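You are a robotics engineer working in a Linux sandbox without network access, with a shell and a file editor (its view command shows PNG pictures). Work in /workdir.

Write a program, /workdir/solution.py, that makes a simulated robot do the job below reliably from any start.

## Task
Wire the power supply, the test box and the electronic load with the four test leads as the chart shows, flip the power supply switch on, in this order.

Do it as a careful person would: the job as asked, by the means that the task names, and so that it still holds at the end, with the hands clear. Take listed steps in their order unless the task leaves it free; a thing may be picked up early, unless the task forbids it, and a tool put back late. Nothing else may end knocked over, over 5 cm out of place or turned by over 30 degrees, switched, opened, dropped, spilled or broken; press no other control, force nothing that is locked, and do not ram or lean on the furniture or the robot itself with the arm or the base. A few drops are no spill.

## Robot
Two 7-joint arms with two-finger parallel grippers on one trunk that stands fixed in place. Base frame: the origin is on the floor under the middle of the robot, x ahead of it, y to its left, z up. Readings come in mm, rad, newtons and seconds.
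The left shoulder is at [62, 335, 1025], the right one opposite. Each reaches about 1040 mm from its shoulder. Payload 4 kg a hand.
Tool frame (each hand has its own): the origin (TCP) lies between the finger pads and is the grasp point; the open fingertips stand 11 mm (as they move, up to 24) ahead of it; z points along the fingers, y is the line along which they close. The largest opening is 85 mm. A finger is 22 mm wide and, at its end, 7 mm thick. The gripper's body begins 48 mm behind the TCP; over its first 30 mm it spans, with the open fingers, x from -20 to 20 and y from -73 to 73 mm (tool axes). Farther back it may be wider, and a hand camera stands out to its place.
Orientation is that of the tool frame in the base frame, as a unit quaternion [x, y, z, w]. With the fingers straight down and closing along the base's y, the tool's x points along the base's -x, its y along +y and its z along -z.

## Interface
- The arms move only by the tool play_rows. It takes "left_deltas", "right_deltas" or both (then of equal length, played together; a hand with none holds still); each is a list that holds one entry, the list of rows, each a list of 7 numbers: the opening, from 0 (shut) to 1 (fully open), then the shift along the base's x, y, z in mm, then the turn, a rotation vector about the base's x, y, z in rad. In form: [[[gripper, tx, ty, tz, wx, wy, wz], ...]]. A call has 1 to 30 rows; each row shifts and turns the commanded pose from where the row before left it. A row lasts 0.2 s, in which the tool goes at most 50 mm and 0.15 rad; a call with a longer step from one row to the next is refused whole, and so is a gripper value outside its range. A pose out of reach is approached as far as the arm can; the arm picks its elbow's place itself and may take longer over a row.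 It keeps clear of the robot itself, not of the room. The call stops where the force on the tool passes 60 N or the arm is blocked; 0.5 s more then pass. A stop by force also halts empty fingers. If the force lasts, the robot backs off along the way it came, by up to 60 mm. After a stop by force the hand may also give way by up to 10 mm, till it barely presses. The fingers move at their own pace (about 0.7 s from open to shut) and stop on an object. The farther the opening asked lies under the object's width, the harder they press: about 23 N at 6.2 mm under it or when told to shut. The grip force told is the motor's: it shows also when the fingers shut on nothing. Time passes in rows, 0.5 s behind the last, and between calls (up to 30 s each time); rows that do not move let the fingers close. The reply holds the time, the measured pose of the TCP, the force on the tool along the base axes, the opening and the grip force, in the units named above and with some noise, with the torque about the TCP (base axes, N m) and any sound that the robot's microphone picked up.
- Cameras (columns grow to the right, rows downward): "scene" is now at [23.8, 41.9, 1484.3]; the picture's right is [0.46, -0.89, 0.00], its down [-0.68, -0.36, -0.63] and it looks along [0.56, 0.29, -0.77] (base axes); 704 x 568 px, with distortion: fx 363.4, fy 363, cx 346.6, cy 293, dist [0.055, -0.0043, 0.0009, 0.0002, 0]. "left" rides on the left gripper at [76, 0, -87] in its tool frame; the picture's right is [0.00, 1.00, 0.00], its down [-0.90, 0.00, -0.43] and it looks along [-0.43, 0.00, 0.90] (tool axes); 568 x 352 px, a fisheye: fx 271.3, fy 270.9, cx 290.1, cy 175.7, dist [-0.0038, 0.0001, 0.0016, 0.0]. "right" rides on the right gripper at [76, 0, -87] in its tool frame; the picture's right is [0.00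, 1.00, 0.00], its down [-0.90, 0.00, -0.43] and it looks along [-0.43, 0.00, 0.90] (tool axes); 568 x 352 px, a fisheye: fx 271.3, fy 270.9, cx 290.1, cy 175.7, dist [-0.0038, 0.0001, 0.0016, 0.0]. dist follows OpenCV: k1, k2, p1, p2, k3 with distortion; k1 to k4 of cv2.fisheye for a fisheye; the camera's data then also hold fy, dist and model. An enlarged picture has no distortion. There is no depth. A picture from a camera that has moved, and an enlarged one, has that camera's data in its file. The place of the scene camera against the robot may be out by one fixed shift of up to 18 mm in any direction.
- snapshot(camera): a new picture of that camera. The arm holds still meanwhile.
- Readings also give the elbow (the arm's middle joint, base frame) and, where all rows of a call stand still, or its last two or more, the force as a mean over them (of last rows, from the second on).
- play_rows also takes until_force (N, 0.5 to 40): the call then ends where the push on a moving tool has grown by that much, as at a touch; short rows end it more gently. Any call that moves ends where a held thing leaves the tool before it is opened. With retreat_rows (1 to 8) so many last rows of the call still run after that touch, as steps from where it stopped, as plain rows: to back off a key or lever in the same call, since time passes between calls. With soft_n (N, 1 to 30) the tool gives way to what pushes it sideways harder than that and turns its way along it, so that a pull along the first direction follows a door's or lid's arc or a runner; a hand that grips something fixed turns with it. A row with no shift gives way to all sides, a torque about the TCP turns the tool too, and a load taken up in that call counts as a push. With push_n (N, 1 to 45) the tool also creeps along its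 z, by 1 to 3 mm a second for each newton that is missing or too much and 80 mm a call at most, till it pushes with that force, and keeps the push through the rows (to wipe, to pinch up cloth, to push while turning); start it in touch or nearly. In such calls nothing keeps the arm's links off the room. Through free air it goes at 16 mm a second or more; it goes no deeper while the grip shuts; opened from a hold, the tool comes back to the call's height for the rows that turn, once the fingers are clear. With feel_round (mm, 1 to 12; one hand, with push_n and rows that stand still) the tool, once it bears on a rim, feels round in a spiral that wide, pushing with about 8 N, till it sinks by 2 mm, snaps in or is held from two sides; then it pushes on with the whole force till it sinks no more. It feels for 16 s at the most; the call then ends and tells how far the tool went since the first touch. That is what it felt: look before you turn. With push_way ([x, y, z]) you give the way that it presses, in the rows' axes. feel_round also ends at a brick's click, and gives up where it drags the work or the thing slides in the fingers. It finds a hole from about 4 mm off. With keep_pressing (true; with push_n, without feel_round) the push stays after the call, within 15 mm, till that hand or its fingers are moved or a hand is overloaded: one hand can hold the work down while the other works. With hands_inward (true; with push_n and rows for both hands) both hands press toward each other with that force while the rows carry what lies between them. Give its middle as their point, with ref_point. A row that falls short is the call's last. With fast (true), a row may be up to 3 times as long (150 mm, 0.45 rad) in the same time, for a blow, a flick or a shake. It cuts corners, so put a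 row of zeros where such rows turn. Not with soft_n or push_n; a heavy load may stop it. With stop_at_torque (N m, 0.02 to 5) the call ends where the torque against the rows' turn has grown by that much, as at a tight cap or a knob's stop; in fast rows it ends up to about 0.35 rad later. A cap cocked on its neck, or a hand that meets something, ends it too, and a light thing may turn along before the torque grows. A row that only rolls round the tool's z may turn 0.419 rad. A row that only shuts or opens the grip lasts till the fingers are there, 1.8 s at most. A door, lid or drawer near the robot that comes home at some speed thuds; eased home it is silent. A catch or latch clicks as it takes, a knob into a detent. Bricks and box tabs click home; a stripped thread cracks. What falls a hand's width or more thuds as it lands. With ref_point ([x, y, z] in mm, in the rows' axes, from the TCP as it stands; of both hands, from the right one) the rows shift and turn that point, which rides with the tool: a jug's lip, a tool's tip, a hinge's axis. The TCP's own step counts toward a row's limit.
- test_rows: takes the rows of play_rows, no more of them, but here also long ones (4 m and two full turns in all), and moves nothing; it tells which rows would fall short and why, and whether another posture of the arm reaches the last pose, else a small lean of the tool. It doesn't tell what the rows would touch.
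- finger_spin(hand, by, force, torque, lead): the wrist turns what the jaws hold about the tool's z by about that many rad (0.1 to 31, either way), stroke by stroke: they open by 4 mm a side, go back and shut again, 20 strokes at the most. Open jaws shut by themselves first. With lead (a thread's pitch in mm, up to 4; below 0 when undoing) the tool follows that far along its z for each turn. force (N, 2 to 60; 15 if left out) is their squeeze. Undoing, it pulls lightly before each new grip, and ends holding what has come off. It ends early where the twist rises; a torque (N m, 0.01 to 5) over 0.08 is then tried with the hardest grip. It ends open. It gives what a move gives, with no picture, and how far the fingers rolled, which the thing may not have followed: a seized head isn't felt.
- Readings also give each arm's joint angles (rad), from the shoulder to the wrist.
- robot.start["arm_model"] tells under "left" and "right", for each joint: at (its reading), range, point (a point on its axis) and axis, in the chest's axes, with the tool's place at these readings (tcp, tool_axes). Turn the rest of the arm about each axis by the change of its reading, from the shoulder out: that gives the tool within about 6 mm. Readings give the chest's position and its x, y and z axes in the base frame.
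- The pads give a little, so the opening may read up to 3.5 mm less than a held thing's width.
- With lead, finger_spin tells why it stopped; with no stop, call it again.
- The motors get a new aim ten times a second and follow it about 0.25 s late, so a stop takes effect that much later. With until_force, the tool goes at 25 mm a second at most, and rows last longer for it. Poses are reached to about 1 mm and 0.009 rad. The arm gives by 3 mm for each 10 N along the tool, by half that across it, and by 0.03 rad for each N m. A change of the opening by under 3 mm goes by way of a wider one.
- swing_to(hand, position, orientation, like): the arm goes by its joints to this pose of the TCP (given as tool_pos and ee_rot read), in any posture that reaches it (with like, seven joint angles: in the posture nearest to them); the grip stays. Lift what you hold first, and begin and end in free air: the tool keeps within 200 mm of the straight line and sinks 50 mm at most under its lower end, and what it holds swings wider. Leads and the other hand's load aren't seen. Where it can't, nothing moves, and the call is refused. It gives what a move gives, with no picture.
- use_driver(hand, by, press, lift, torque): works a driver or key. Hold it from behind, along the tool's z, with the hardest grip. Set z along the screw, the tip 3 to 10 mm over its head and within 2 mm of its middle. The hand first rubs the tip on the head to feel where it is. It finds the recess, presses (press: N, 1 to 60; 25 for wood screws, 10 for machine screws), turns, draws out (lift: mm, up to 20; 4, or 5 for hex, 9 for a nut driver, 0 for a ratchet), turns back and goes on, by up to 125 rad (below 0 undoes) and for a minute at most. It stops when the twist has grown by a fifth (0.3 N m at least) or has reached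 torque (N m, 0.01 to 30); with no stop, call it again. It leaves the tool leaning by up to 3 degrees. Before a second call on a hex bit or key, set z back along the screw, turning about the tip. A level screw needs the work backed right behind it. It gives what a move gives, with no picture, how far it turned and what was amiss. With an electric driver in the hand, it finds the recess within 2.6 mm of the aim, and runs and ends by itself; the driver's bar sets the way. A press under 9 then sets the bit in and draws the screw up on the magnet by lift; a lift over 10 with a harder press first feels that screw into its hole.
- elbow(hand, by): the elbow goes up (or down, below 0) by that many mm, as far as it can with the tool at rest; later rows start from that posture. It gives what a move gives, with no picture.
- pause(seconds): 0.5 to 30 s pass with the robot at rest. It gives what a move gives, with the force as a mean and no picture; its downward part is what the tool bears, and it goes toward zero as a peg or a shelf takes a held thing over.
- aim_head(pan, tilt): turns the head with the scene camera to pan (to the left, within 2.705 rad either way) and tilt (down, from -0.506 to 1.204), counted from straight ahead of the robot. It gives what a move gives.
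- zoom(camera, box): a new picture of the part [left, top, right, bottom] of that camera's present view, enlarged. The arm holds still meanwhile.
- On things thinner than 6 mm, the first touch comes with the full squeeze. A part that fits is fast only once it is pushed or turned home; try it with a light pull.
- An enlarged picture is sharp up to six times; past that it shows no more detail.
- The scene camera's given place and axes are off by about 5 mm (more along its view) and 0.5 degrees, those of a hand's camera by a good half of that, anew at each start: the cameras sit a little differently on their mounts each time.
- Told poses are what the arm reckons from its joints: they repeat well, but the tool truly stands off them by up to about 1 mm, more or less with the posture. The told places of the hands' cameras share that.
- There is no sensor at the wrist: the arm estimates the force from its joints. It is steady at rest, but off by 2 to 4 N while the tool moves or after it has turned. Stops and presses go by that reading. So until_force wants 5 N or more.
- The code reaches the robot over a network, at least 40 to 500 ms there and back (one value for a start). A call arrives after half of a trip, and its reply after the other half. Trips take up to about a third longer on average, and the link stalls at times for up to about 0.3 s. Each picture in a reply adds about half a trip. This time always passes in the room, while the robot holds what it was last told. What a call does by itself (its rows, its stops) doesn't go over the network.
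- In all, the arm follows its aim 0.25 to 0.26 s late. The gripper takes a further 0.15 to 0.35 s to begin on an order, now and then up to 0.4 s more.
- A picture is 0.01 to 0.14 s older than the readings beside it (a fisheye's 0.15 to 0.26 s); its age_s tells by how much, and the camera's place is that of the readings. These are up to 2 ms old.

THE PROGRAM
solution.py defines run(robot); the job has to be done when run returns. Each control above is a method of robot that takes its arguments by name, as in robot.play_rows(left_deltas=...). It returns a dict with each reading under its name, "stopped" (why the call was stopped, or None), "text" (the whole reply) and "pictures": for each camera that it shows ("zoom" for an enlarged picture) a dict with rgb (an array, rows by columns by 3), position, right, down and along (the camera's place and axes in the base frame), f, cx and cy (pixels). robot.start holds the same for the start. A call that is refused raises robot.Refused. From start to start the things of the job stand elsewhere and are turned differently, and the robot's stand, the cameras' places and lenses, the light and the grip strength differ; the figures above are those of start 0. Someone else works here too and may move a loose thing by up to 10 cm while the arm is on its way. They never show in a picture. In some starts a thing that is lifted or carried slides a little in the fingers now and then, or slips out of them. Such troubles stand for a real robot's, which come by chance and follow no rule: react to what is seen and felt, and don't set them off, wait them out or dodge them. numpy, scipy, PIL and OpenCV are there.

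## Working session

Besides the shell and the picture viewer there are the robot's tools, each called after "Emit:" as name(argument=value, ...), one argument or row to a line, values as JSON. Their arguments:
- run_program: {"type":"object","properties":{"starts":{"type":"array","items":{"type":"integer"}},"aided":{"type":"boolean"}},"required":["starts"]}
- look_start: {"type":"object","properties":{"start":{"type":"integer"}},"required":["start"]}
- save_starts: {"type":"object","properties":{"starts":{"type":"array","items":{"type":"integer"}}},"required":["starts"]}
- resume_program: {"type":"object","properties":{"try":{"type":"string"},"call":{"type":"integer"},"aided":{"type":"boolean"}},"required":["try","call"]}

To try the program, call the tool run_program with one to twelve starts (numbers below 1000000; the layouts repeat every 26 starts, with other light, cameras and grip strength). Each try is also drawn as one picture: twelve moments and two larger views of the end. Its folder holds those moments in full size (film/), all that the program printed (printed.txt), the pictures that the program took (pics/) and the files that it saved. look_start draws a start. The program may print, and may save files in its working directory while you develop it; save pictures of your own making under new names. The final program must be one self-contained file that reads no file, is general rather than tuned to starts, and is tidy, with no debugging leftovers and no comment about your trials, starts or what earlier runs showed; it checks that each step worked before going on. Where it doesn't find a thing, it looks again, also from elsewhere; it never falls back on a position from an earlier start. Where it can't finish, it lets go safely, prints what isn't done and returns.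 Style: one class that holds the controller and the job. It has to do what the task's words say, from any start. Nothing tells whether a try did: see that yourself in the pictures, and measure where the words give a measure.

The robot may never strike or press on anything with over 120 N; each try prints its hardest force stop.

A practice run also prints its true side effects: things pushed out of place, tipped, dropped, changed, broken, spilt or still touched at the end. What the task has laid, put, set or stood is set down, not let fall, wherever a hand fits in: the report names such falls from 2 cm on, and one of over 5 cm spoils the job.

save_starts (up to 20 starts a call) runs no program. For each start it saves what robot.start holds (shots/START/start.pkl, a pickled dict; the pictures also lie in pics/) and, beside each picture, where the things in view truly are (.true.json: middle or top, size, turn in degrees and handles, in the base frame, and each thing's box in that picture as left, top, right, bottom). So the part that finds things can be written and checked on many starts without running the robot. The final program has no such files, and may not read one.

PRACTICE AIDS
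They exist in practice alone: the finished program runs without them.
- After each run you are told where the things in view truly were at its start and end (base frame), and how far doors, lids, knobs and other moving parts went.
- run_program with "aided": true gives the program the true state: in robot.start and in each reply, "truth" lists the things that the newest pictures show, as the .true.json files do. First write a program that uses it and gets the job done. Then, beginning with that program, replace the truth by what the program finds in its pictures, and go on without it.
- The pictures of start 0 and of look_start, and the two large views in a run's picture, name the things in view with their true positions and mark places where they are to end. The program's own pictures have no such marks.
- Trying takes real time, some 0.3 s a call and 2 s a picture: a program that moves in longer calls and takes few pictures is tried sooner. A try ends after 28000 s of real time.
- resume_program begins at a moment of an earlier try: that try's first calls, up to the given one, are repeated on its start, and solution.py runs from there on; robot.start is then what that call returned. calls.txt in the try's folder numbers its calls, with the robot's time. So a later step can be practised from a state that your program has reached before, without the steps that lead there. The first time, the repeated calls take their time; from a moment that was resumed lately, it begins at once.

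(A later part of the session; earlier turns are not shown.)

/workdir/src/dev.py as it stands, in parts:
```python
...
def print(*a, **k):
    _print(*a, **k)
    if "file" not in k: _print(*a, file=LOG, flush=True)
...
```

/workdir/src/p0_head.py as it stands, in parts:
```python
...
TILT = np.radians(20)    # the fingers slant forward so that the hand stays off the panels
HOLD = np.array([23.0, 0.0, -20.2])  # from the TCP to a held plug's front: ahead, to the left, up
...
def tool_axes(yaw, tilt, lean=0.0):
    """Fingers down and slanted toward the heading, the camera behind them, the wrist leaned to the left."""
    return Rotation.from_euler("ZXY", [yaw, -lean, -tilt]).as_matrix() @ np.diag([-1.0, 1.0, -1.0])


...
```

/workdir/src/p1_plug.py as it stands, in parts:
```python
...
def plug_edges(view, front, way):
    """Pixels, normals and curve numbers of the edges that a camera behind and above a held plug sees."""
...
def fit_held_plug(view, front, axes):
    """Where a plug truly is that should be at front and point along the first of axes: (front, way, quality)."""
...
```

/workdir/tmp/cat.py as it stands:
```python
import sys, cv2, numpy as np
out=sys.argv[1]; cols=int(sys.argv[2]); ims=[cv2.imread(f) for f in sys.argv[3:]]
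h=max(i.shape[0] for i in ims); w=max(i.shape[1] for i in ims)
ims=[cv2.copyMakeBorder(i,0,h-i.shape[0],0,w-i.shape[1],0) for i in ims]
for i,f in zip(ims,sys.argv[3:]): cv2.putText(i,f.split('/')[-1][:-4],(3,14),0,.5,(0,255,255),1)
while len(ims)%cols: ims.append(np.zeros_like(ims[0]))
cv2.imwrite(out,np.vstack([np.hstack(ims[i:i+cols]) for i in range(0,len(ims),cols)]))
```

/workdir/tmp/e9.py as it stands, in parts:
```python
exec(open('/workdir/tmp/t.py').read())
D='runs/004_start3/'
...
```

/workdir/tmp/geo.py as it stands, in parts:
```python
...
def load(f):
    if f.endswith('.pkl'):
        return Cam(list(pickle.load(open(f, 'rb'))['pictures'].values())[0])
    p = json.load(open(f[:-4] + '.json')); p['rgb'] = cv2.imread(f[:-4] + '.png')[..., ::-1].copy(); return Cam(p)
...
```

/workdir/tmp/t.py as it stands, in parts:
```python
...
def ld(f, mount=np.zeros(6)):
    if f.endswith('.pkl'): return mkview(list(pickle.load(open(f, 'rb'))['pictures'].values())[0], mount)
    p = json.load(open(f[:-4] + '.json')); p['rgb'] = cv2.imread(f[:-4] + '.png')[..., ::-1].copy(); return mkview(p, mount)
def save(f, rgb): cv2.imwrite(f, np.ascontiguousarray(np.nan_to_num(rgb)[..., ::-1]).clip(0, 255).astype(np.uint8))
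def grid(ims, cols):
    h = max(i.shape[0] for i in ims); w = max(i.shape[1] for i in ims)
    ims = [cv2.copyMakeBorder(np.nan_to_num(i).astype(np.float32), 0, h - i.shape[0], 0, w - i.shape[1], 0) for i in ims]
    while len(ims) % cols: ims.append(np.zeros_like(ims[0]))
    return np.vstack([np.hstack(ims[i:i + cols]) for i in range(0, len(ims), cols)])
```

Emit:
run_program(
  starts=[3,5,14],
  aided=true,
)

```text
start 3: the program ran to its end; ended at 257 s after 182 calls; force stops 0; side effects: none; picture: runs/011_start3/film.png
truly, at the start (base frame, mm): black test lead middle [443.0, 320.0, 743.0]; black plug middle [549.0, 307.0, 746.0], turned -114.0 degrees; black plug middle [529.0, 248.0, 746.0], turned -114.0 degrees; red test lead middle [473.0, 199.0, 743.0]; red plug middle [586.0, 201.0, 746.0], turned -104.0 degrees; red plug middle [563.0, 143.0, 746.0], turned -104.0 degrees; blue test lead middle [447.0, 25.0, 743.0]; blue plug middle [552.0, 40.0, 746.0], turned -99.0 degrees; blue plug middle [546.0, -22.0, 746.0], turned -99.0 degrees; yellow test lead middle [440.0, -124.0, 743.0]; yellow plug middle [549.0, -99.0, 746.0], turned -93.0 degrees; yellow plug middle [540.0, -160.0, 746.0], turned -93.0 degrees; power supply switch middle [640.0, 317.0, 782.0], turned to -12.0 degrees (shut -12.0, open 12.0); electronic load middle [706.0, -130.0, 792.0], turned -89.0 degrees; new tip middle [485.0, 455.0, 783.0], turned -90.0 degrees; burnt tip middle [565.0, 455.0, 783.0], turned -90.0 degrees
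truly, at the end (base frame, mm): black test lead middle [528.0, 198.0, 765.0]; black plug middle [636.0, 242.0, 782.0], turned -86.0 degrees; black plug middle [618.0, 126.0, 782.0], turned -90.0 degrees; red test lead middle [527.0, 211.0, 763.0]; red plug middle [632.0, 282.0, 782.0], turned -85.0 degrees; red plug middle [619.0, 160.0, 782.0], turned -90.0 degrees; blue test lead middle [447.0, 25.0, 743.0]; blue plug middle [552.0, 40.0, 746.0], turned -99.0 degrees; blue plug middle [546.0, -22.0, 746.0], turned -99.0 degrees; yellow test lead middle [440.0, -124.0, 743.0]; yellow plug middle [549.0, -99.0, 746.0], turned -93.0 degrees; yellow plug middle [540.0, -160.0, 746.0], turned -93.0 degrees; power supply switch middle [640.0, 317.0, 782.0], turned to -12.0 degrees (shut -12.0, open 12.0); new tip middle [485.0, 455.0, 783.0], turned -90.0 degrees; screw terminal middle [490.0, -475.0, 757.0], turned 90.0 degrees; burnt tip middle [565.0, 455.0, 783.0], turned -90.0 degrees
truly, parts that move: power supply switch turns from -12 (shut) to 12 (open) degrees: -12 at the start, -12 to -12 on the way, -12 at the end
Trying again: the plug sits badly in the fingers.
Trying again: the plug sits badly in the fingers.
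Trying again: the plug sits badly in the fingers.
Trying again: the plug sits badly in the fingers.
Trying again: the plug did not snap home.
Not done: no loose red plug is to be seen.
end [#182 t257 left] [1, 2, 3] real 568

start 5: the program ran to its end; ended at 452 s after 323 calls; force stops 0; side effects: none; picture: runs/011_start5/film.png
truly, at the start (base frame, mm): black test lead middle [499.0, 170.0, 743.0]; black plug middle [605.0, 170.0, 746.0], turned -107.0 degrees; black plug middle [593.0, 109.0, 746.0], turned -107.0 degrees; red test lead middle [477.0, 14.0, 743.0]; red plug middle [586.0, 44.0, 746.0], turned -90.0 degrees; red plug middle [578.0, -18.0, 746.0], turned -90.0 degrees; blue test lead middle [461.0, -119.0, 743.0]; blue plug middle [553.0, -64.0, 746.0], turned -76.0 degrees; blue plug middle [571.0, -123.0, 746.0], turned -76.0 degrees; yellow test lead middle [497.0, -260.0, 743.0]; yellow plug middle [600.0, -216.0, 746.0], turned -83.0 degrees; yellow plug middle [601.0, -279.0, 746.0], turned -83.0 degrees; power supply switch middle [694.0, 229.0, 782.0], turned to -12.0 degrees (shut -12.0, open 12.0); new tip middle [535.0, 355.0, 783.0], turned -90.0 degrees; burnt tip middle [615.0, 355.0, 783.0], turned -90.0 degrees; tip stand middle [575.0, 355.0, 751.0], turned 0.0 degrees
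truly, at the end (base frame, mm): black test lead middle [578.0, 105.0, 765.0]; black plug middle [682.0, 155.0, 782.0], turned -91.0 degrees; black plug middle [668.0, 26.0, 782.0], turned -90.0 degrees; red test lead middle [585.0, 126.0, 767.0]; red plug middle [668.0, 60.0, 782.0], turned -91.0 degrees; red plug middle [684.0, 195.0, 782.0], turned -91.0 degrees; blue test lead middle [597.0, -180.0, 765.0]; blue plug middle [678.0, -197.0, 782.0], turned -94.0 degrees; blue plug middle [669.0, -110.0, 782.0], turned -90.0 degrees; yellow test lead middle [582.0, -163.0, 762.0]; yellow plug middle [669.0, -76.0, 782.0], turned -90.0 degrees; yellow plug middle [684.0, -239.0, 782.0], turned -91.0 degrees; power supply switch middle [694.0, 229.0, 782.0], turned to -12.0 degrees (shut -12.0, open 12.0); new tip middle [535.0, 355.0, 783.0], turned -90.0 degrees; sleeve nut middle [490.0, 450.0, 747.0], turned -90.0 degrees; tip sleeve middle [490.0, 520.0, 760.0], turned -90.0 degrees
truly, parts that move: power supply switch turns from -12 (shut) to 12 (open) degrees: -12 at the start, -12 to -12 on the way, -12 at the end
Trying again: the plug sits badly in the fingers.
Trying again: the plug sits badly in the fingers.
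Trying again: the plug sits badly in the fingers.
Trying again: the plug sits badly in the fingers.
Trying again: the plug sits badly in the fingers.
Trying again: the plug sits badly in the fingers.
Trying again: the plug did not snap home.
Not done: no loose blue plug is to be seen.
end [#323 t452 right] [0, 1, 2, 3, 6, 7, 9] real 998

start 14: the program ran to its end; ended at 360 s after 241 calls; force stops 0; side effects: none; picture: runs/011_start14/film.png
truly, at the start (base frame, mm): black test lead middle [519.0, 147.0, 743.0]; black plug middle [614.0, 196.0, 746.0], turned -80.0 degrees; black plug middle [630.0, 136.0, 746.0], turned -80.0 degrees; red test lead middle [493.0, 64.0, 743.0]; red plug middle [602.0, 94.0, 746.0], turned -90.0 degrees; red plug middle [593.0, 32.0, 746.0], turned -90.0 degrees; blue test lead middle [462.0, -87.0, 743.0]; blue plug middle [564.0, -53.0, 746.0], turned -89.0 degrees; blue plug middle [569.0, -114.0, 746.0], turned -89.0 degrees; yellow test lead middle [456.0, -246.0, 743.0]; yellow plug middle [557.0, -199.0, 746.0], turned -81.0 degrees; yellow plug middle [561.0, -261.0, 746.0], turned -81.0 degrees; power supply switch middle [691.0, 217.0, 782.0], turned to -12.0 degrees (shut -12.0, open 12.0); new tip middle [535.0, 355.0, 783.0], turned -90.0 degrees; burnt tip middle [615.0, 355.0, 783.0], turned -90.0 degrees; tip stand middle [575.0, 355.0, 751.0], turned 0.0 degrees
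truly, at the end (base frame, mm): black test lead middle [522.0, 95.0, 747.0]; black plug middle [614.0, 194.0, 747.0], turned -62.0 degrees; black plug middle [624.0, 26.0, 748.0], turned -92.0 degrees; red test lead middle [543.0, 55.0, 751.0]; red plug middle [604.0, 98.0, 747.0], turned -98.0 degrees; red plug middle [669.0, 60.0, 782.0], turned -90.0 degrees; blue test lead middle [462.0, -87.0, 743.0]; blue plug middle [564.0, -53.0, 746.0], turned -89.0 degrees; blue plug middle [569.0, -114.0, 746.0], turned -89.0 degrees; yellow test lead middle [456.0, -246.0, 743.0]; yellow plug middle [557.0, -199.0, 746.0], turned -81.0 degrees; yellow plug middle [561.0, -261.0, 746.0], turned -81.0 degrees; power supply switch middle [691.0, 217.0, 782.0], turned to -12.0 degrees (shut -12.0, open 12.0); new tip middle [535.0, 355.0, 783.0], turned -90.0 degrees; sleeve nut middle [490.0, 450.0, 747.0], turned -90.0 degrees; tip sleeve middle [490.0, 520.0, 760.0], turned -90.0 degrees
truly, parts that move: power supply switch turns from -12 (shut) to 12 (open) degrees: -12 at the start, -12 to -12 on the way, -12 at the end
Trying again: the plug sits badly in the fingers.
Trying again: the plug sits badly in the fingers.
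Trying again: the plug sits badly in the fingers.
Trying again: the plug sits badly in the fingers.
Trying again: the plug sits badly in the fingers.
Trying again: the plug sits badly in the fingers.
Trying again: the plug sits badly in the fingers.
Trying again: the plug sits badly in the fingers.
Trying again: the plug sits badly in the fingers.
Trying again: the plug sits badly in the fingers.
Trying again: the plug sits badly in the fingers.
Trying again: the plug sits badly in the fingers.
Trying again: the plug sits badly in the fingers.
Not done: the supply could not be wired.
end [#241 t360 left] [2] real 690
```

```bash
cd /workdir && cut -c1-150 runs/011_start3/log.txt
```

```text
[#6 t4 right] bench {'red': [0, 2], 'black': [1, 3], 'yellow': [6, 9], 'blue': [7, 8]}
    supply [648.4 289.  791. ] 4.9
    box [633.8 166.3 791. ] 0.2
    load [640.4 -99.  791. ] 0.9
[#8 t21 left] flipped [-1.9  0.5 -1.9  2.  -2.6 -1.  -0.2]
  sighted [0, 1, 2, 3, 4, 5]
  sighted [0, 1, 2, 3, 4, 5]
  sighted [0, 1, 2, 3, 4, 5, 6]
  sighted [0, 1, 2, 3, 4, 5]
calib n 25 mount [-0.3  0.2 -4. ] [-0.1  0.   0.2] misfit 0.10
[#18 t32 left] survey supply
    supply [644.8 283.2 780.7] 4.4 err [-0.4  0.2 -1.3] 0.4
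    box [629.6 160.5 780.7] -0.1 err [-0.4  0.5 -1.3] -0.1
    load [ 636.5 -104.7  780.7] 0.9
[#20 t35 left] see [508.1 198.5 745.1] 165
      red 0.94 [573.7 139.5 745.1] -15 crowd 0.00 err [ 0.2 -0.8 -0.9] -1
      red 0.93 [597.  197.6 745.1] -14 crowd 0.00 err [ 0.5 -0.7 -0.9] 0
      black 0.74 [538.8 243.1 745.1] -24 crowd 0.00 err [-0.  -0.4 -0.9] 0
      black 0.73 [558.5 302.1 745.1] -23 crowd 0.09 err [-0.4 -0.7 -0.9] 1
[#20 t35 left] PICK red [573.7 139.5 745.1]
[#23 t38 left] see [560.2 143.  745.1] 50
      red 0.91 [576.4 140.2 745.1] -15 crowd 0.00 err [ 2.7  0.5 -0.9] -1
      guarded True [554.2 146.1 765.9] [-1.6 -0.3  3. ]
[#26 t44 left] grip 0.0 -> 12.7 25.0 [554.1 146.3 766.1] [-0.3 -1.4  2.8]
[#27 t46 left] PLUG_IN 2
[#31 t50 left] held slip [-3.2  0.6 -0.5] yaw,pitch [-0.  -0.3] q 0.76 err [-0.6  0.9 -1.3] tilt 90
      socket [0.  0.3 0.1]
   #33 play_rows stopped in row 10 (left hand): the force on the tool changed by as much as was asked; the commanded pose now lies on the row's line, 
      guarded False [604.9 161.  801.4] [ 0.7  0.4 -0.9]
[#33 t54 left] entered gap 5.1 [ 0.7  0.4 -0.9]
      gap 5.0 [-5.9  1.2  1.8]
      gap 4.6 [-8.6  2.5  2.3]
      gap 4.3 [-10.5   2.5   2.2]
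      gap 2.0 [-10.7   1.5   1.7]
   #38 play_rows None ['heard: snap']
      gap 0.0 [-11.6   2.    2. ]
      gap 0.0 [-1.1 -0.3 -2.6]
[#40 t63 left] grip 21.0 -> 20.8 0.0 [610.  160.4 801.1] [ 0.1 -0.3 -0.4]
      gap 15.9 [1.3 0.  1.2]
[#41 t64 left] SEATED 2
[#44 t67 left] see [551.7 252.5 745.1] 165
      red 0.94 [597.1 200.8 745.1] -16 crowd 0.00 err [-0.7  0.7 -1.9] 0
      black 0.77 [538.5 244.2 745.1] -24 crowd 0.00 err [-0.8  0.4 -0.9] 0
      black 0.77 [557.9 303.3 745.1] -24 crowd 0.00 err [-1.3  0.2 -0.9] 0
[#44 t67 left] PICK black [538.5 244.2 745.1]
[#47 t70 left] see [525.7 250.  745.1] 50
      black 0.76 [542.2 242.8 745.1] -24 crowd 0.00 err [ 3.2  0.7 -0.9] 0
      guarded True [521.5 251.5 765.9] [1.1 0.8 3. ]
[#50 t76 left] grip 0.0 -> 12.7 24.7 [521.2 252.  766.1] [0.8 2.2 3. ]
[#51 t77 left] PLUG_IN 3
[#55 t82 left] held slip [-3.4  0.7 -0.4] yaw,pitch [-0.1 -0. ] q 0.79 err [-0.6  0.9 -0.7] tilt 90
      socket [-0.   0.6  0.1]
      guarded True [605.6 126.2 801.2] [-5.3  0.8 -0.1]
[#57 t87 left] entered gap 4.9 [-5.3  0.8 -0.1]
   #58 play_rows None ['heard: snap']
      gap 1.4 [-7.6  1.   0.5]
      gap 1.4 [ 1.  -1.4 -2.6]
[#60 t91 left] grip 21.0 -> 20.8 0.1 [609.  126.5 802. ] [ 2.   0.2 -1.1]
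      gap 16.3 [ 2.1  0.7 -1.4]
[#61 t92 left] SEATED 3
[#64 t95 left] see [564.4 256.8 745.1] 165
      red 0.93 [596.6 200.9 745.1] -16 crowd 0.00 err [-1.2  0.6 -1.9] 0
      black 0.70 [558.5 311.7 745.1] 44 crowd 0.01 err [-0.3  0.5 -1.9] 1
[#64 t95 left] PICK black [558.5 311.7 745.1]
[#67 t99 left] see [548.4 302.  745.1] 50
      black 0.85 [561.  313.2 745.1] 44 crowd 0.04 err [ 2.6 -0.1 -1.9] 1
      guarded True [544.5 297.1 766. ] [1.6 0.5 3.7]
[#70 t104 left] grip 0.0 -> 12.7 25.1 [544.6 296.2 766.1] [ 0.9 -1.2  5.2]
[#71 t106 left] PLUG_IN 1
[#75 t111 left] held slip [-2.5  0.7 -0.2] yaw,pitch [ 0.5 -0.3] q 0.78 err [-0.9  0.5 -0.7] tilt 90
      socket [ 0.   0.  -0.1]
   #77 play_rows stopped in row 10 (left hand): the force on the tool changed by as much as was asked; the commanded pose now lies on the row's line, 
      guarded False [621. 246. 801.] [-0.4 -0.6  0.5]
[#77 t115 left] entered gap 5.8 [-0.4 -0.6  0.5]
      gap 5.6 [-7.4  0.6  2.9]
      gap 5.1 [-9.5 -0.1  2.5]
   #80 play_rows None ['heard: snap']
      gap 2.2 [-8.1  1.2  1.6]
      gap 2.1 [-0.3  0.4 -1.1]
[#82 t121 left] grip 21.0 -> 20.8 0.1 [624.3 246.1 800.3] [ 0.2 -0.1 -0.9]
      gap 18.0 [ 2.7 -1.   1.6]
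[#83 t123 left] SEATED 1
[#86 t125 left] see [583.2 204.8 745.1] 165
      red 0.93 [596.9 200.6 745.1] -16 crowd 0.00 err [-0.8  0.6 -1.9] 1
[#86 t125 left] PICK red [596.9 200.6 745.1]
[#89 t128 left] see [583.5 204.5 745.1] 50
      red 0.92 [600.2 199.9 745.1] -16 crowd 0.00 err [ 2.5  0.9 -1.9] 1
      guarded True [578.4 206.8 765.7] [-1.   1.3  4.6]
[#92 t134 left] grip 0.0 -> 12.7 25.5 [578.3 205.1 766.1] [ 0.2 -1.4  3.4]
[#93 t135 left] PLUG_IN 0
[#97 t140 left] held slip [-3.6  0.3 -0.8] yaw,pitch [-0.4 -0.3] q 0.77 err [-0.6  0.3 -0.9] tilt 90
Trying again: the plug sits badly in the fingers.
      guarded True [582.3 277.8 766.5] [-0.2  1.1  0.4]
[#99 t144 left] grip 22.0 -> 22.1 0.1 [582.3 277.8 766.5] [-0.2  1.   0.3]
[#103 t149 left] see [583.5 204.5 745.1] 165
      red 0.93 [605.  282.6 745.1] 18 crowd 0.46 err [ 1.8 -0.2 -2.9] -4
[#103 t149 left] PICK red [605.  282.6 745.1]
[#106 t152 left] see [591.7 278.2 745.1] 50
      red 0.93 [607.1 284.1 745.1] 19 crowd 0.07 err [ 4.4  0.4 -2.9] -3
      guarded True [585.7 276.3 766. ] [1.3 0.3 0. ]
[#109 t157 left] grip 0.0 -> 12.7 24.7 [585.7 276.3 766.3] [ 1.5  0.7 -0.1]
[#110 t159 left] PLUG_IN 0
[#112 t160 left] held slip [-5.3  0.6 -0.4] yaw,pitch [ 0.3 -9.5] q 0.70 err [-1.3 -0.  -2.4] tilt 81
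Trying again: the plug sits badly in the fingers.
      guarded True [582.2 278.9 766.1] [0.8 0.  1.4]
[#114 t165 left] grip 22.0 -> 21.6 0.0 [582.2 278.4 765.7] [ 0.3  0.2 -0.6]
[#118 t169 left] see [591.7 278.2 745.1] 165
      red 0.94 [605.3 283.7 745.1] 22 crowd 0.06 err [ 1.2 -0.3 -2.9] -2
[#118 t169 left] PICK red [605.3 283.7 745.1]
[#121 t172 left] see [592.3 278.5 745.1] 50
      red 0.93 [608.1 286.7 745.1] 22 crowd 0.18 err [ 5.   1.3 -2.9] -2
      guarded True [587.3 278.6 765.8] [ 0.3 -0.5  2.2]
[#124 t178 left] grip 0.0 -> 12.7 24.9 [587.1 278.4 766. ] [ 0.4 -0.9  2.4]
[#125 t180 left] PLUG_IN 0
[#127 t181 left] held slip [-5.6  0.6 -0.1] yaw,pitch [  0.1 -10.2] q 0.71 err [-0.9  0.1 -2.5] tilt 80
Trying again: the plug sits badly in the fingers.
      guarded True [581.6 278.2 766. ] [0.7 0.7 1. ]
[#129 t186 left] grip 22.0 -> 21.6 0.0 [581.6 278.1 766.1] [0.7 0.  0.1]
[#133 t190 left] see [592.3 278.5 745.1] 165
      red 0.94 [603.3 284.1 745.1] 22 crowd 0.04 err [ 1.4  0.1 -2.9] -2
[#133 t190 left] PICK red [603.3 284.1 745.1]
[#136 t193 left] see [590.3 278.9 745.1] 50
      red 0.93 [606.1 285.  745.1] 21 crowd 0.17 err [ 4.4 -0.3 -2.9] -3
      guarded True [585.6 276.  765.9] [0.  0.  2.6]
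[#139 t199 left] grip 0.0 -> 12.7 25.0 [585.3 276.8 766.2] [-0.3  0.2  4.8]
[#140 t200 left] PLUG_IN 0
[#142 t202 left] held slip [-4.8  0.9 -0.1] yaw,pitch [ -0.  -10.6] q 0.66 err [-0.3  0.8 -3.1] tilt 80
Trying again: the plug sits badly in the fingers.
      guarded True [582.1 278.6 766.3] [ 1.4 -0.8  0. ]
[#144 t206 left] grip 22.0 -> 21.6 0.1 [582.1 278.6 766.3] [ 1.1 -0.6  0. ]
[#148 t211 left] see [590.3 278.9 745.1] 165
      red 0.94 [604.3 284.  745.1] 22 crowd 0.05 err [ 0.5  0.3 -2.9] -2
[#148 t211 left] PICK red [604.3 284.  745.1]
[#151 t214 left] see [591.4 278.7 745.1] 50
      red 0.93 [607.6 285.5 745.1] 22 crowd 0.16 err [ 4.1  0.4 -2.9] -2
      guarded True [586.4 277.8 766. ] [ 0.4 -0.6 -0.6]
[#154 t220 left] grip 0.0 -> 12.7 21.1 [586.4 277.9 766.2] [-0.3 -0.4  1.5]
[#155 t222 left] PLUG_IN 0
[#157 t223 left] held slip [ 0.7  1.3 -4.2] yaw,pitch [ 0.3 -9.4] q 0.56 err [ 4.8  0.7 -6.1] tilt 80
      socket [-0.   0.5  0.4]
      guarded True [616.2 281.  799.2] [-2.6  1.2 -2.4]
[#159 t228 left] entered gap 2.2 [-2.6  1.2 -2.4]
      gap 0.1 [-7.   1.6 -1.2]
      gap -0.6 [-8.5  2.2 -0.5]
      gap -3.2 [-8.3  1.4 -0.9]
      gap -3.3 [ 0.7  1.3 -5. ]
[#164 t235 left] grip 21.0 -> 20.8 0.0 [621.6 281.4 798.8] [ 1.3 -0.5 -0.3]
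      gap 19.5 [ 1.8 -0.7  1. ]
Trying again: the plug did not snap home.
[#168 t240 left] see [591.4 278.7 745.1] 165
[#170 t242 left] see [515.2 273.3 745.1] 165
[#172 t244 left] see [515.9 103.3 745.1] 165
[#174 t246 left] see [514.5 443.3 745.1] 165
[#176 t249 left] see [385.2 272.8 745.1] 165
[#178 t251 left] see [385.9 102.8 745.1] 165
[#180 t254 left] see [384.5 442.8 745.1] 165
Not done: no loose red plug is to be seen.
end [#182 t257 left] [1, 2, 3] real 568
```

View /workdir/runs/011_start5/film.png

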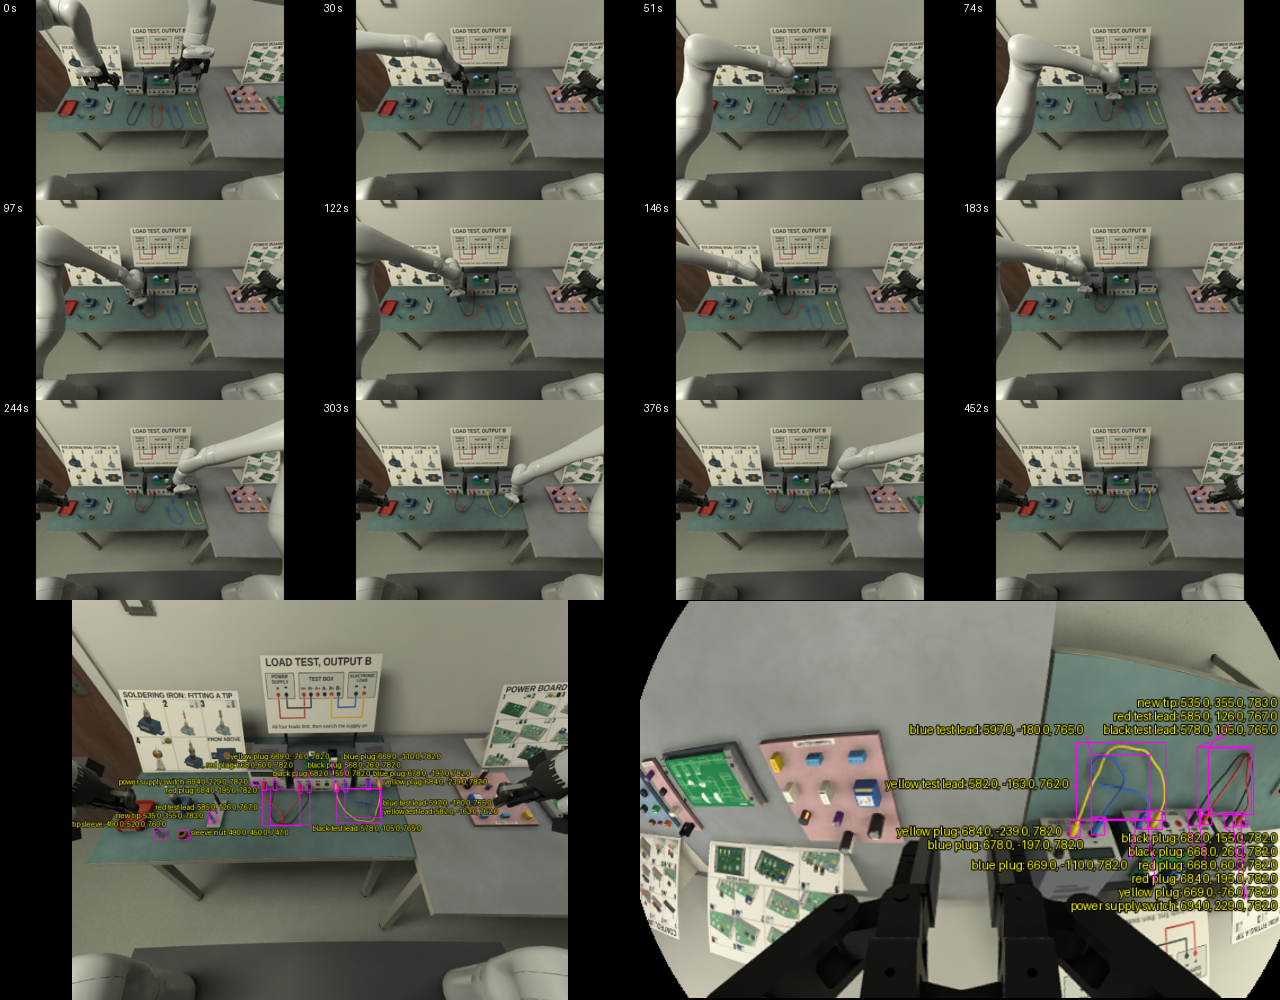

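```bash
cd /workdir && for s in 5 14; do echo == $s; grep -E "held|calib|err \[.*\] -?[0-9]+\.[0-9]$|socket|SEATED|entered|Trying again: the plug did" runs/011_start$s/log.txt | cut -c1-120; done; python3 tmp/cat.py tmp/a.png 4 runs/011_start3/pics/{031,055,075,112,157,103,106,064}_zoom.png
```

```text
== 5
calib n 23 mount [-2.6  3.6  1.2] [ 0.1 -0.2 -0. ] misfit 0.16
    supply [695.1 194.5 782.1] -1.1 err [-0.2  0.3  0.1] -0.1
    box [680.2  59.8 782.1] 0.1 err [ 0.2 -0.2  0.1] 0.1
    load [ 696.6 -198.8  782.1] -1.6 err [0.2 1.  0.1] -0.6
[#31 t46 left] held slip [-3.4 -0.1  0.2] yaw,pitch [-0.   0.4] q 0.75 err [-0.1  0.   0.4] tilt 90
      socket [0.  0.5 0.3]
[#33 t50 left] entered gap 6.1 [0.7 1.3 0.1]
[#39 t57 left] SEATED 2
[#53 t74 left] held slip [-2.3 -0.1 -0.2] yaw,pitch [0.1 0.1] q 0.76 err [-0.6 -0.6  0.1] tilt 90
      socket [0.  0.2 0.2]
[#55 t78 left] entered gap 5.4 [3.  0.1 0.1]
[#61 t86 left] SEATED 3
[#75 t102 left] held slip [-3.7  0.6  0.4] yaw,pitch [ 0.8 -0.5] q 0.75 err [-0.5 -0.3 -0.2] tilt 89
[#90 t124 left] held slip [-3.6  0.5 -0.2] yaw,pitch [ 0.2 -0.1] q 0.75 err [0.3 0.4 0.2] tilt 90
[#105 t144 left] held slip [-2.9  0.1  0.5] yaw,pitch [-0.2  0.1] q 0.75 err [ 0.  -0.3  0.6] tilt 90
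      socket [-0.   0.5  0.6]
[#107 t149 left] entered gap 6.0 [ 1.1 -0.7  0.1]
[#113 t156 left] SEATED 1
[#127 t175 left] held slip [-3.3  0.1  0.4] yaw,pitch [0.5 0. ] q 0.73 err [-0.7 -0.5  0.4] tilt 90
      socket [-0.  -0.1  0.6]
[#129 t179 left] entered gap 7.0 [-0.5 -0.4  0.3]
[#136 t187 left] SEATED 0
calib n 24 mount [ 1.8  1.8 -0.5] [-0.3  0.2  0.1] misfit 0.19
    supply [695.3 194.5 784. ] -1.1 err [0.  0.3 2. ] -0.1
    box [679.6  59.9 784. ] 0.2 err [-0.4 -0.1  2. ] 0.2
    load [ 697.6 -199.   784. ] -1.3 err [1.2 0.8 2. ] -0.3
[#160 t232 right] held slip [-4.   0.6  0.9] yaw,pitch [0.1 0.4] q 0.77 err [0.3 0.2 2.9] tilt 91
[#175 t253 right] held slip [-3.4  0.5  0.1] yaw,pitch [-0.3 -0.5] q 0.77 err [0.7 0.3 2.5] tilt 90
      socket [0.  0.3 0.6]
[#177 t257 right] entered gap 5.7 [ 0.8  0.  -0.9]
[#184 t265 right] SEATED 7
[#198 t282 right] held slip [-2.8  0.8  0.8] yaw,pitch [ 1.  -0.4] q 0.75 err [ 0.6 -0.2  2.9] tilt 90
      socket [0.  0.3 0.5]
[#200 t287 right] entered gap 6.1 [-0.9  1.5 -1.1]
[#207 t295 right] SEATED 6
[#221 t312 right] held slip [-4.   0.7  0.4] yaw,pitch [ 0.  -0.4] q 0.76 err [-0.2  0.3  2.8] tilt 90
[#236 t333 right] held slip [-4.7  0.7  0.6] yaw,pitch [ 0.2 -0.1] q 0.76 err [ 0.7 -0.2  2.7] tilt 90
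[#251 t353 right] held slip [-3.3  0.4  1. ] yaw,pitch [-0.1 -0.5] q 0.76 err [-0.4  0.5  2.9] tilt 90
      socket [0.  0.2 0.9]
[#256 t359 right] held slip [-3.3  0.6  0.9] yaw,pitch [-0.1 -0.4] q 0.75 err [0.1 0.1 2.6] tilt 91
      socket [ 0.   0.2 -0.3]
[#261 t364 right] held slip [-3.2  0.5  0.7] yaw,pitch [-0.1 -0.4] q 0.75 err [0.1 0.3 3.2] tilt 90
      socket [-0.   0.   0.2]
[#263 t369 right] entered gap 6.0 [2.3 0.6 0.1]
[#269 t376 right] SEATED 9
[#283 t396 right] held slip [-4.2  0.8  0.1] yaw,pitch [-0.  -0.9] q 0.76 err [ 0.3 -0.2  2.9] tilt 90
[#298 t417 right] held slip [ 5.6  0.8 -7. ] yaw,pitch [ -0.9 -12. ] q 0.52 err [11.1 -0.1 -7.7] tilt 74
      socket [-0.   0.1  0.4]
[#300 t422 right] entered gap 2.8 [-3.1  0.5 -3.6]
Trying again: the plug did not snap home.
== 14
calib n 25 mount [-0.5 -4.  -1. ] [ 0.1  0.2 -0. ] misfit 0.09
    supply [696.  183.4 781.4] 3.5 err [ 0.6  0.1 -0.6] 0.5
    box [680.4  60.9 781.4] 0.0 err [ 0.4  0.9 -0.6] 0.0
    load [ 681.5 -194.9  781.4] 0.3 err [ 1.5  1.1 -0.6] 0.3
[#31 t53 left] held slip [-3.7  0.3 -0.2] yaw,pitch [0.3 0. ] q 0.76 err [-0.2  0.7  0.1] tilt 90
[#46 t75 left] held slip [-4.1 -0.  -0.1] yaw,pitch [0.3 0.8] q 0.75 err [-0.3  1.  -0.4] tilt 91
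[#61 t97 left] held slip [-5.7  0.2 -0.2] yaw,pitch [-0.2 -0.3] q 0.76 err [-0.3  0.5  0.2] tilt 90
[#76 t119 left] held slip [-4.4  0.1 -0.2] yaw,pitch [-0.1  0.3] q 0.76 err [-0.5  0.3 -0.3] tilt 90
[#91 t140 left] held slip [-3.8  0.4 -0.2] yaw,pitch [-0.1  0.3] q 0.76 err [-0.2  1.  -0.2] tilt 90
[#106 t162 left] held slip [-5.4  0.  -0.4] yaw,pitch [-0.2 -0.4] q 0.76 err [-0.9  1.2 -0.4] tilt 89
[#121 t184 left] held slip [-5.8  0.2 -0.3] yaw,pitch [0.4 0.2] q 0.76 err [-0.4  0.7  0.5] tilt 90
[#136 t206 left] held slip [-4.  -0.1  0.3] yaw,pitch [-0.4 -0.1] q 0.75 err [-0.   0.7 -0.3] tilt 90
[#151 t227 left] held slip [-3.9  0.1 -0.1] yaw,pitch [0.1 0.1] q 0.76 err [-0.6  0.8  0.2] tilt 90
[#166 t249 left] held slip [-3.8  0.4 -0.6] yaw,pitch [ 0.4 -0.4] q 0.75 err [-0.6  0.6 -0.6] tilt 90
[#181 t271 left] held slip [-2.6  0.2 -0.4] yaw,pitch [0.  0.2] q 0.76 err [ 0.2  0.7 -0.1] tilt 90
      socket [-0.  -0.1  0.2]
[#183 t276 left] entered gap 6.2 [-0.1 -2.8 -0.7]
[#191 t286 left] SEATED 2
[#205 t304 left] held slip [-4.4  0.1 -0. ] yaw,pitch [0.1 0.4] q 0.78 err [-0.7  0.9  0.4] tilt 90
[#220 t326 left] held slip [-4.9  0.  -0.3] yaw,pitch [ 0.2 -7.3] q 0.72 err [-0.9  1.1 -1.7] tilt 82
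[#235 t348 left] held slip [-5.4  0.1  0.5] yaw,pitch [ 0.2 -8.3] q 0.71 err [-0.9  0.6 -1.2] tilt 82[ WARN:0@0.008] global loadsave.cpp:275 findDecoder imread_('runs/011_start3/pics/031_zoom.png'): can't open/read file: check file path/integrity
[ WARN:0@0.008] global loadsave.cpp:275 findDecoder imread_('runs/011_start3/pics/055_zoom.png'): can't open/read file: check file path/integrity
[ WARN:0@0.008] global loadsave.cpp:275 findDecoder imread_('runs/011_start3/pics/075_zoom.png'): can't open/read file: check file path/integrity
[ WARN:0@0.008] global loadsave.cpp:275 findDecoder imread_('runs/011_start3/pics/112_zoom.png'): can't open/read file: check file path/integrity
[ WARN:0@0.008] global loadsave.cpp:275 findDecoder imread_('runs/011_start3/pics/157_zoom.png'): can't open/read file: check file path/integrity
[ WARN:0@0.008] global loadsave.cpp:275 findDecoder imread_('runs/011_start3/pics/103_zoom.png'): can't open/read file: check file path/integrity
[ WARN:0@0.008] global loadsave.cpp:275 findDecoder imread_('runs/011_start3/pics/106_zoom.png'): can't open/read file: check file path/integrity
[ WARN:0@0.008] global loadsave.cpp:275 findDecoder imread_('runs/011_start3/pics/064_zoom.png'): can't open/read file: check file path/integrity
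Traceback (most recent call last):
  File "/workdir/tmp/cat.py", line 3, in <module>
    h=max(i.shape[0] for i in ims); w=max(i.shape[1] for i in ims)
  File "/workdir/tmp/cat.py", line 3, in <genexpr>
    h=max(i.shape[0] for i in ims); w=max(i.shape[1] for i in ims)
          ^^^^^^^
AttributeError: 'NoneType' object has no attribute 'shape'
```

View /workdir/tmp/a.png

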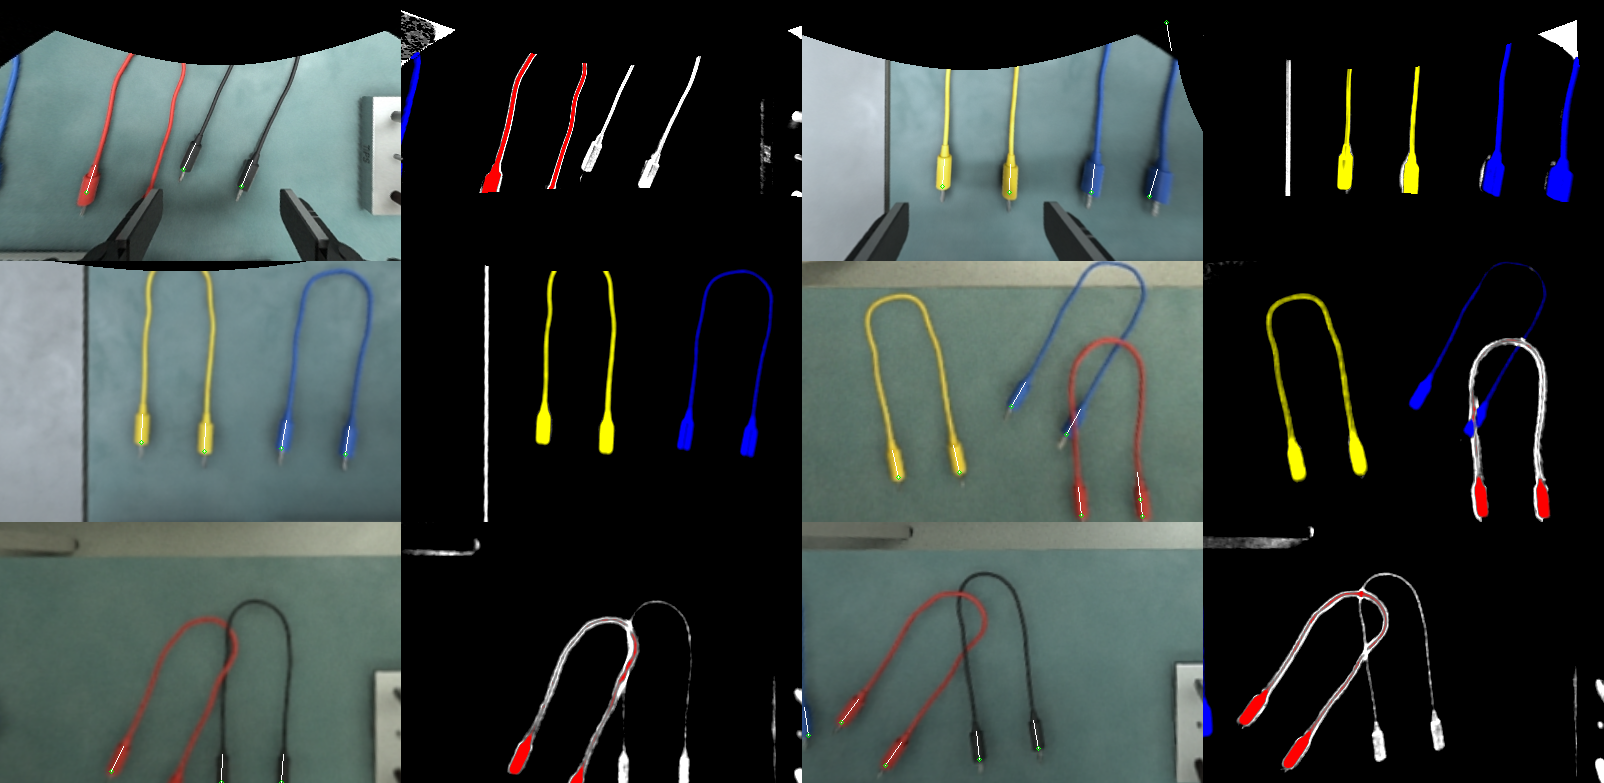

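```bash
cd /workdir && ls runs/011_start3/pics | grep png | tr '\n' ' '; grep -n -E "zoom|snap" runs/011_start3/calls.txt | awk '{printf "%s ", $1}' | cut -c1-600
```

```text
000_left.png 000_right.png 000_scene.png 003_scene.png 004_zoom.png 005_zoom.png 006_zoom.png 011_left.png 013_zoom.png 016_zoom.png 018_zoom.png 021_zoom.png 023_zoom.png 027_zoom.png 037_zoom.png 052_zoom.png 056_zoom.png 066_zoom.png 077_zoom.png 081_zoom.png 091_zoom.png 104_zoom.png 107_zoom.png 117_zoom.png 124_zoom.png 127_zoom.png 134_zoom.png 141_zoom.png 144_zoom.png 151_zoom.png 158_zoom.png 161_zoom.png 168_zoom.png 175_zoom.png 178_zoom.png 185_zoom.png 197_zoom.png 199_zoom.png 201_zoom.png 204_zoom.png 206_zoom.png 208_zoom.png 210_zoom.png 3:3 4:4 5:5 6:6 10:10 12:12 14:14 16:16 18:18 20:20 23:23 31:31 44:44 47:47 55:55 64:64 67:67 75:75 86:86 89:89 97:97 103:103 106:106 112:112 118:118 121:121 127:127 133:133 136:136 142:142 148:148 151:151 157:157 168:168 170:170 172:172 174:174 176:176 178:178 180:180 
```

```bash
cd /workdir && cat >> tmp/t.py <<'EOF'
def picof(run, n):
    calls=[int(l.split()[0]) for l in open(run+'/calls.txt') if l.split()[-1] in ('zoom','snapshot')]
    files=sorted(f for f in glob.glob(run+'/pics/*.png') if not os.path.basename(f).startswith('000_'))
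    return files[len(files)-len(calls)+calls.index(n)]
EOF
cat > tmp/show.py <<'EOF'
exec(open('/workdir/tmp/t.py').read())
# usage: show.py cols size run:n,n,n run:n ...
cols,size=int(sys.argv[1]),int(sys.argv[2]); ims=[]
for a in sys.argv[3:]:
    r,ns=a.split(':'); r=glob.glob('/workdir/runs/'+r.replace('_','_start'))[0]
    for n in ns.split(','):
        im=cv2.imread(picof(r,int(n)))[...,::-1]; k=size/im.shape[1]; im=cv2.resize(im,None,fx=k,fy=k,interpolation=cv2.INTER_AREA).copy()
        cv2.putText(im,a.split(':')[0]+' #'+n,(4,16),0,0.5,(255,255,0),1); ims.append(im)
save('/workdir/tmp/a.png',grid(ims,cols))
EOF
python3 tmp/show.py 4 400 011_3:31,55,75,157,103,106,64,47 011_5:298,251,283,289
```

```text
(no output)
```

View /workdir/tmp/a.png

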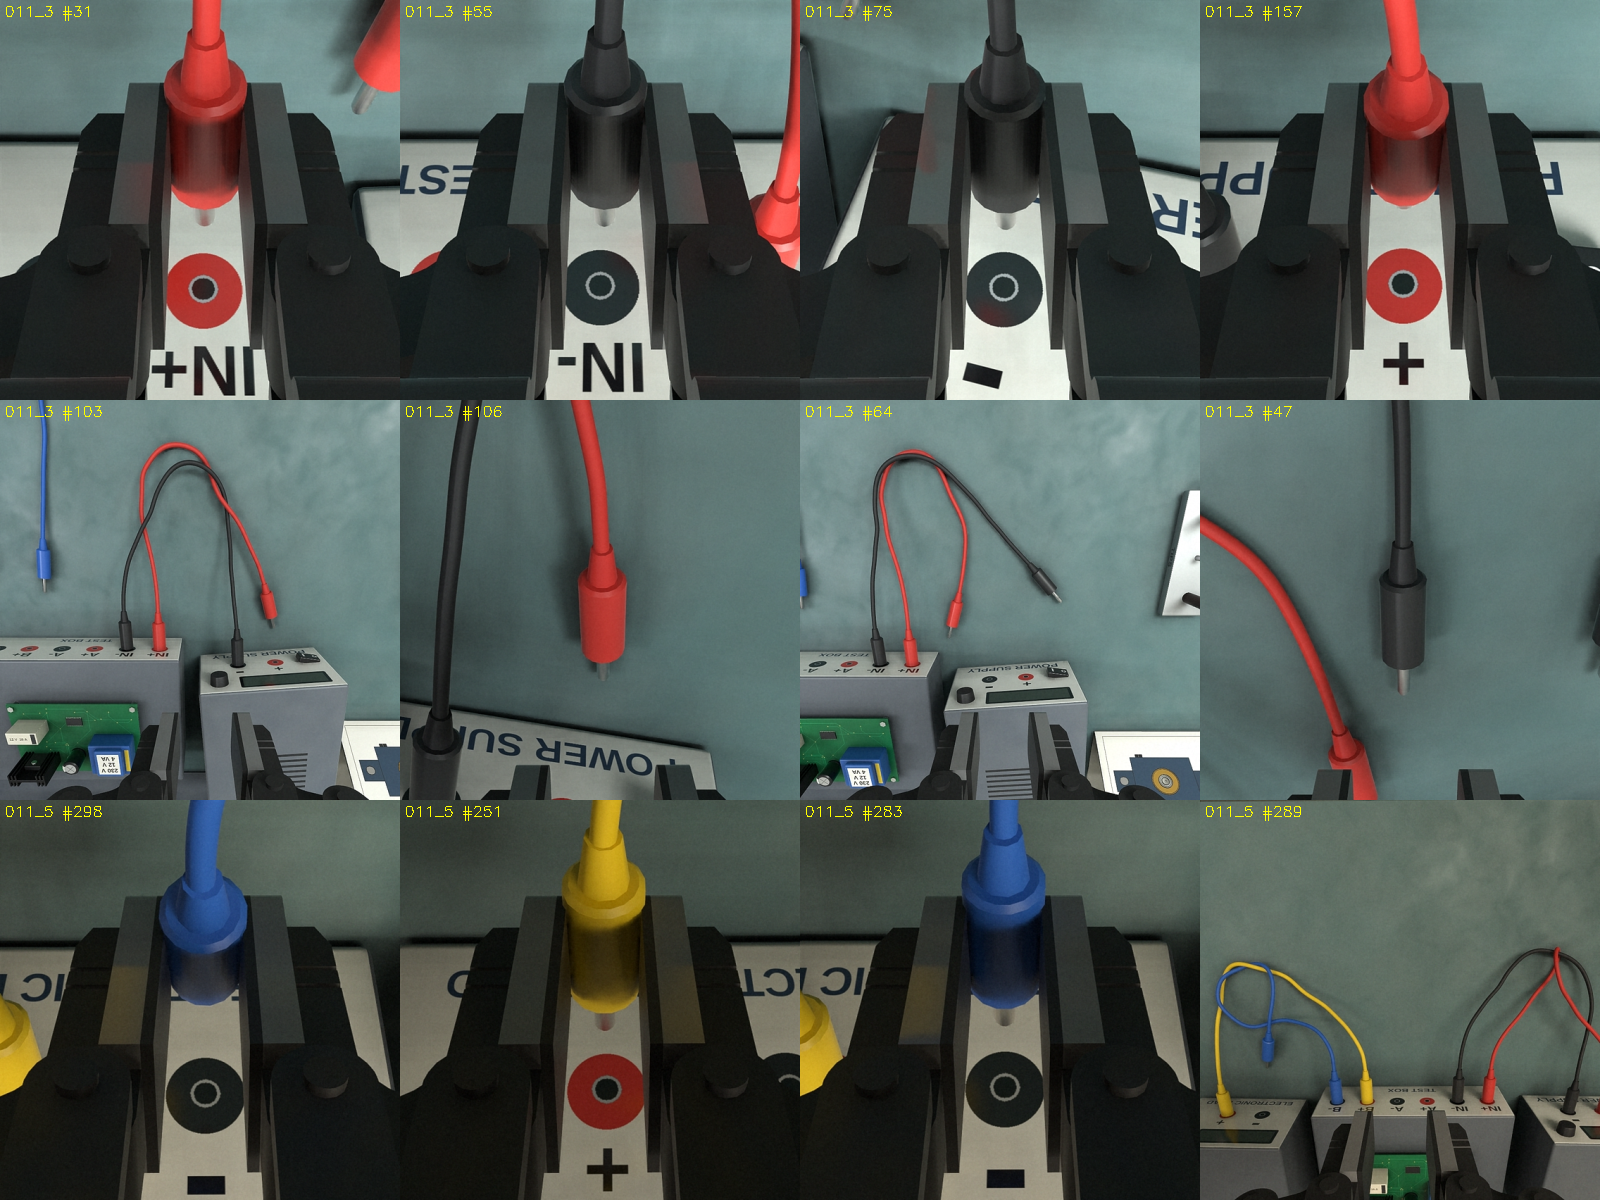

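```bash
cd /workdir && cat > tmp/held.py <<'EOF'
exec(open('/workdir/tmp/t.py').read())
ims=[]; runs=sys.argv[1].split(','); thr=float(sys.argv[2]) if len(sys.argv)>2 else 0.7
E=[]
for r in sum([sorted(glob.glob('runs/'+x+'*')) for x in runs],[]):
    for f in sorted(glob.glob(r+'/held_*.pkl')):
        d=pickle.load(open(f,'rb')); n=int(f[-7:-4]); v=ld(picof(r,n),d['mount']); pos,ax=d['pos'],d['axes']
        N=tool_axes(0,TILT); t=time.time()
        fr,w,q=fit_held_plug(v,pos+ax@(HOLD@N),ax@N.T); dt=time.time()-t
        T=[x for x in d['truth'] if x['name'].endswith(' plug')]; e=np.zeros(3); ep=0
        if T:
            def front(x):
                a=np.radians(x['yaw']+90); p=np.radians(x['tilt']-90); return np.array(x['centre'])+11*np.array([np.cos(a)*np.cos(p),np.sin(a)*np.cos(p),np.sin(p)])
            x=min(T,key=lambda x:np.linalg.norm(front(x)-fr)); e=fr-front(x); e[2]-=d['panels']['box'].origin[2]-782; ep=np.degrees(np.arcsin(w[2]))-(x['tilt']-90)
        E.append([*e,ep])
        if q<thr or np.abs(e).max()>1.8:
            print(r[5:],n,'q %.2f'%q,'slip',(fr-pos)@ax@N.T-HOLD,'pitch %.1f'%np.degrees(np.arcsin(w[2])),'err',e,'%.1f'%ep,'%.1fs'%dt)
            im=v.rgb.copy()
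            for p in plug_edges(v,fr,w)[0]: cv2.circle(im,tuple(int(round(k*16)) for k in p),16,(0,255,0),-1,shift=4)
            ims.append(cv2.resize(im[30:380,150:420],None,fx=1.2,fy=1.2))
E=np.array(E); print(len(E),'mean',E.mean(0),'std',E.std(0))
if ims: save('tmp/a.png',grid(ims[:15],5))
EOF
python3 tmp/held.py 011 0.73
```

```text
011_start14 220 q 0.72 slip [-4.89  0.02 -0.32] pitch -7.4 err [-0.81  1.07  0.35] 0.6 0.3s
011_start14 235 q 0.71 slip [-5.38  0.1   0.52] pitch -8.0 err [-0.83  0.56  0.93] 0.0 0.4s
011_start3 112 q 0.70 slip [-5.29  0.6  -0.43] pitch -9.5 err [-1.13 -0.2   0.57] -0.5 0.3s
011_start3 127 q 0.71 slip [-5.56  0.55 -0.05] pitch -10.2 err [-0.7   0.06  0.64] -0.2 0.4s
011_start3 142 q 0.66 slip [-4.8   0.92 -0.09] pitch -10.5 err [-0.21  0.77  0.04] -0.5 0.4s
011_start3 157 q 0.56 slip [ 0.73  1.35 -4.24] pitch -9.3 err [ 4.88  1.32 -2.9 ] 0.7 0.4s
011_start5 127 q 0.73 slip [-3.29  0.1   0.42] pitch 0.2 err [-0.73 -0.53  0.27] 0.2 0.3s
011_start5 298 q 0.52 slip [ 5.61  0.83 -7.01] pitch -12.4 err [11.5   0.11 -6.65] 3.6 0.4s
38 mean [0.16 0.39 0.22 0.03] std [2.09 0.49 1.29 0.71]
```

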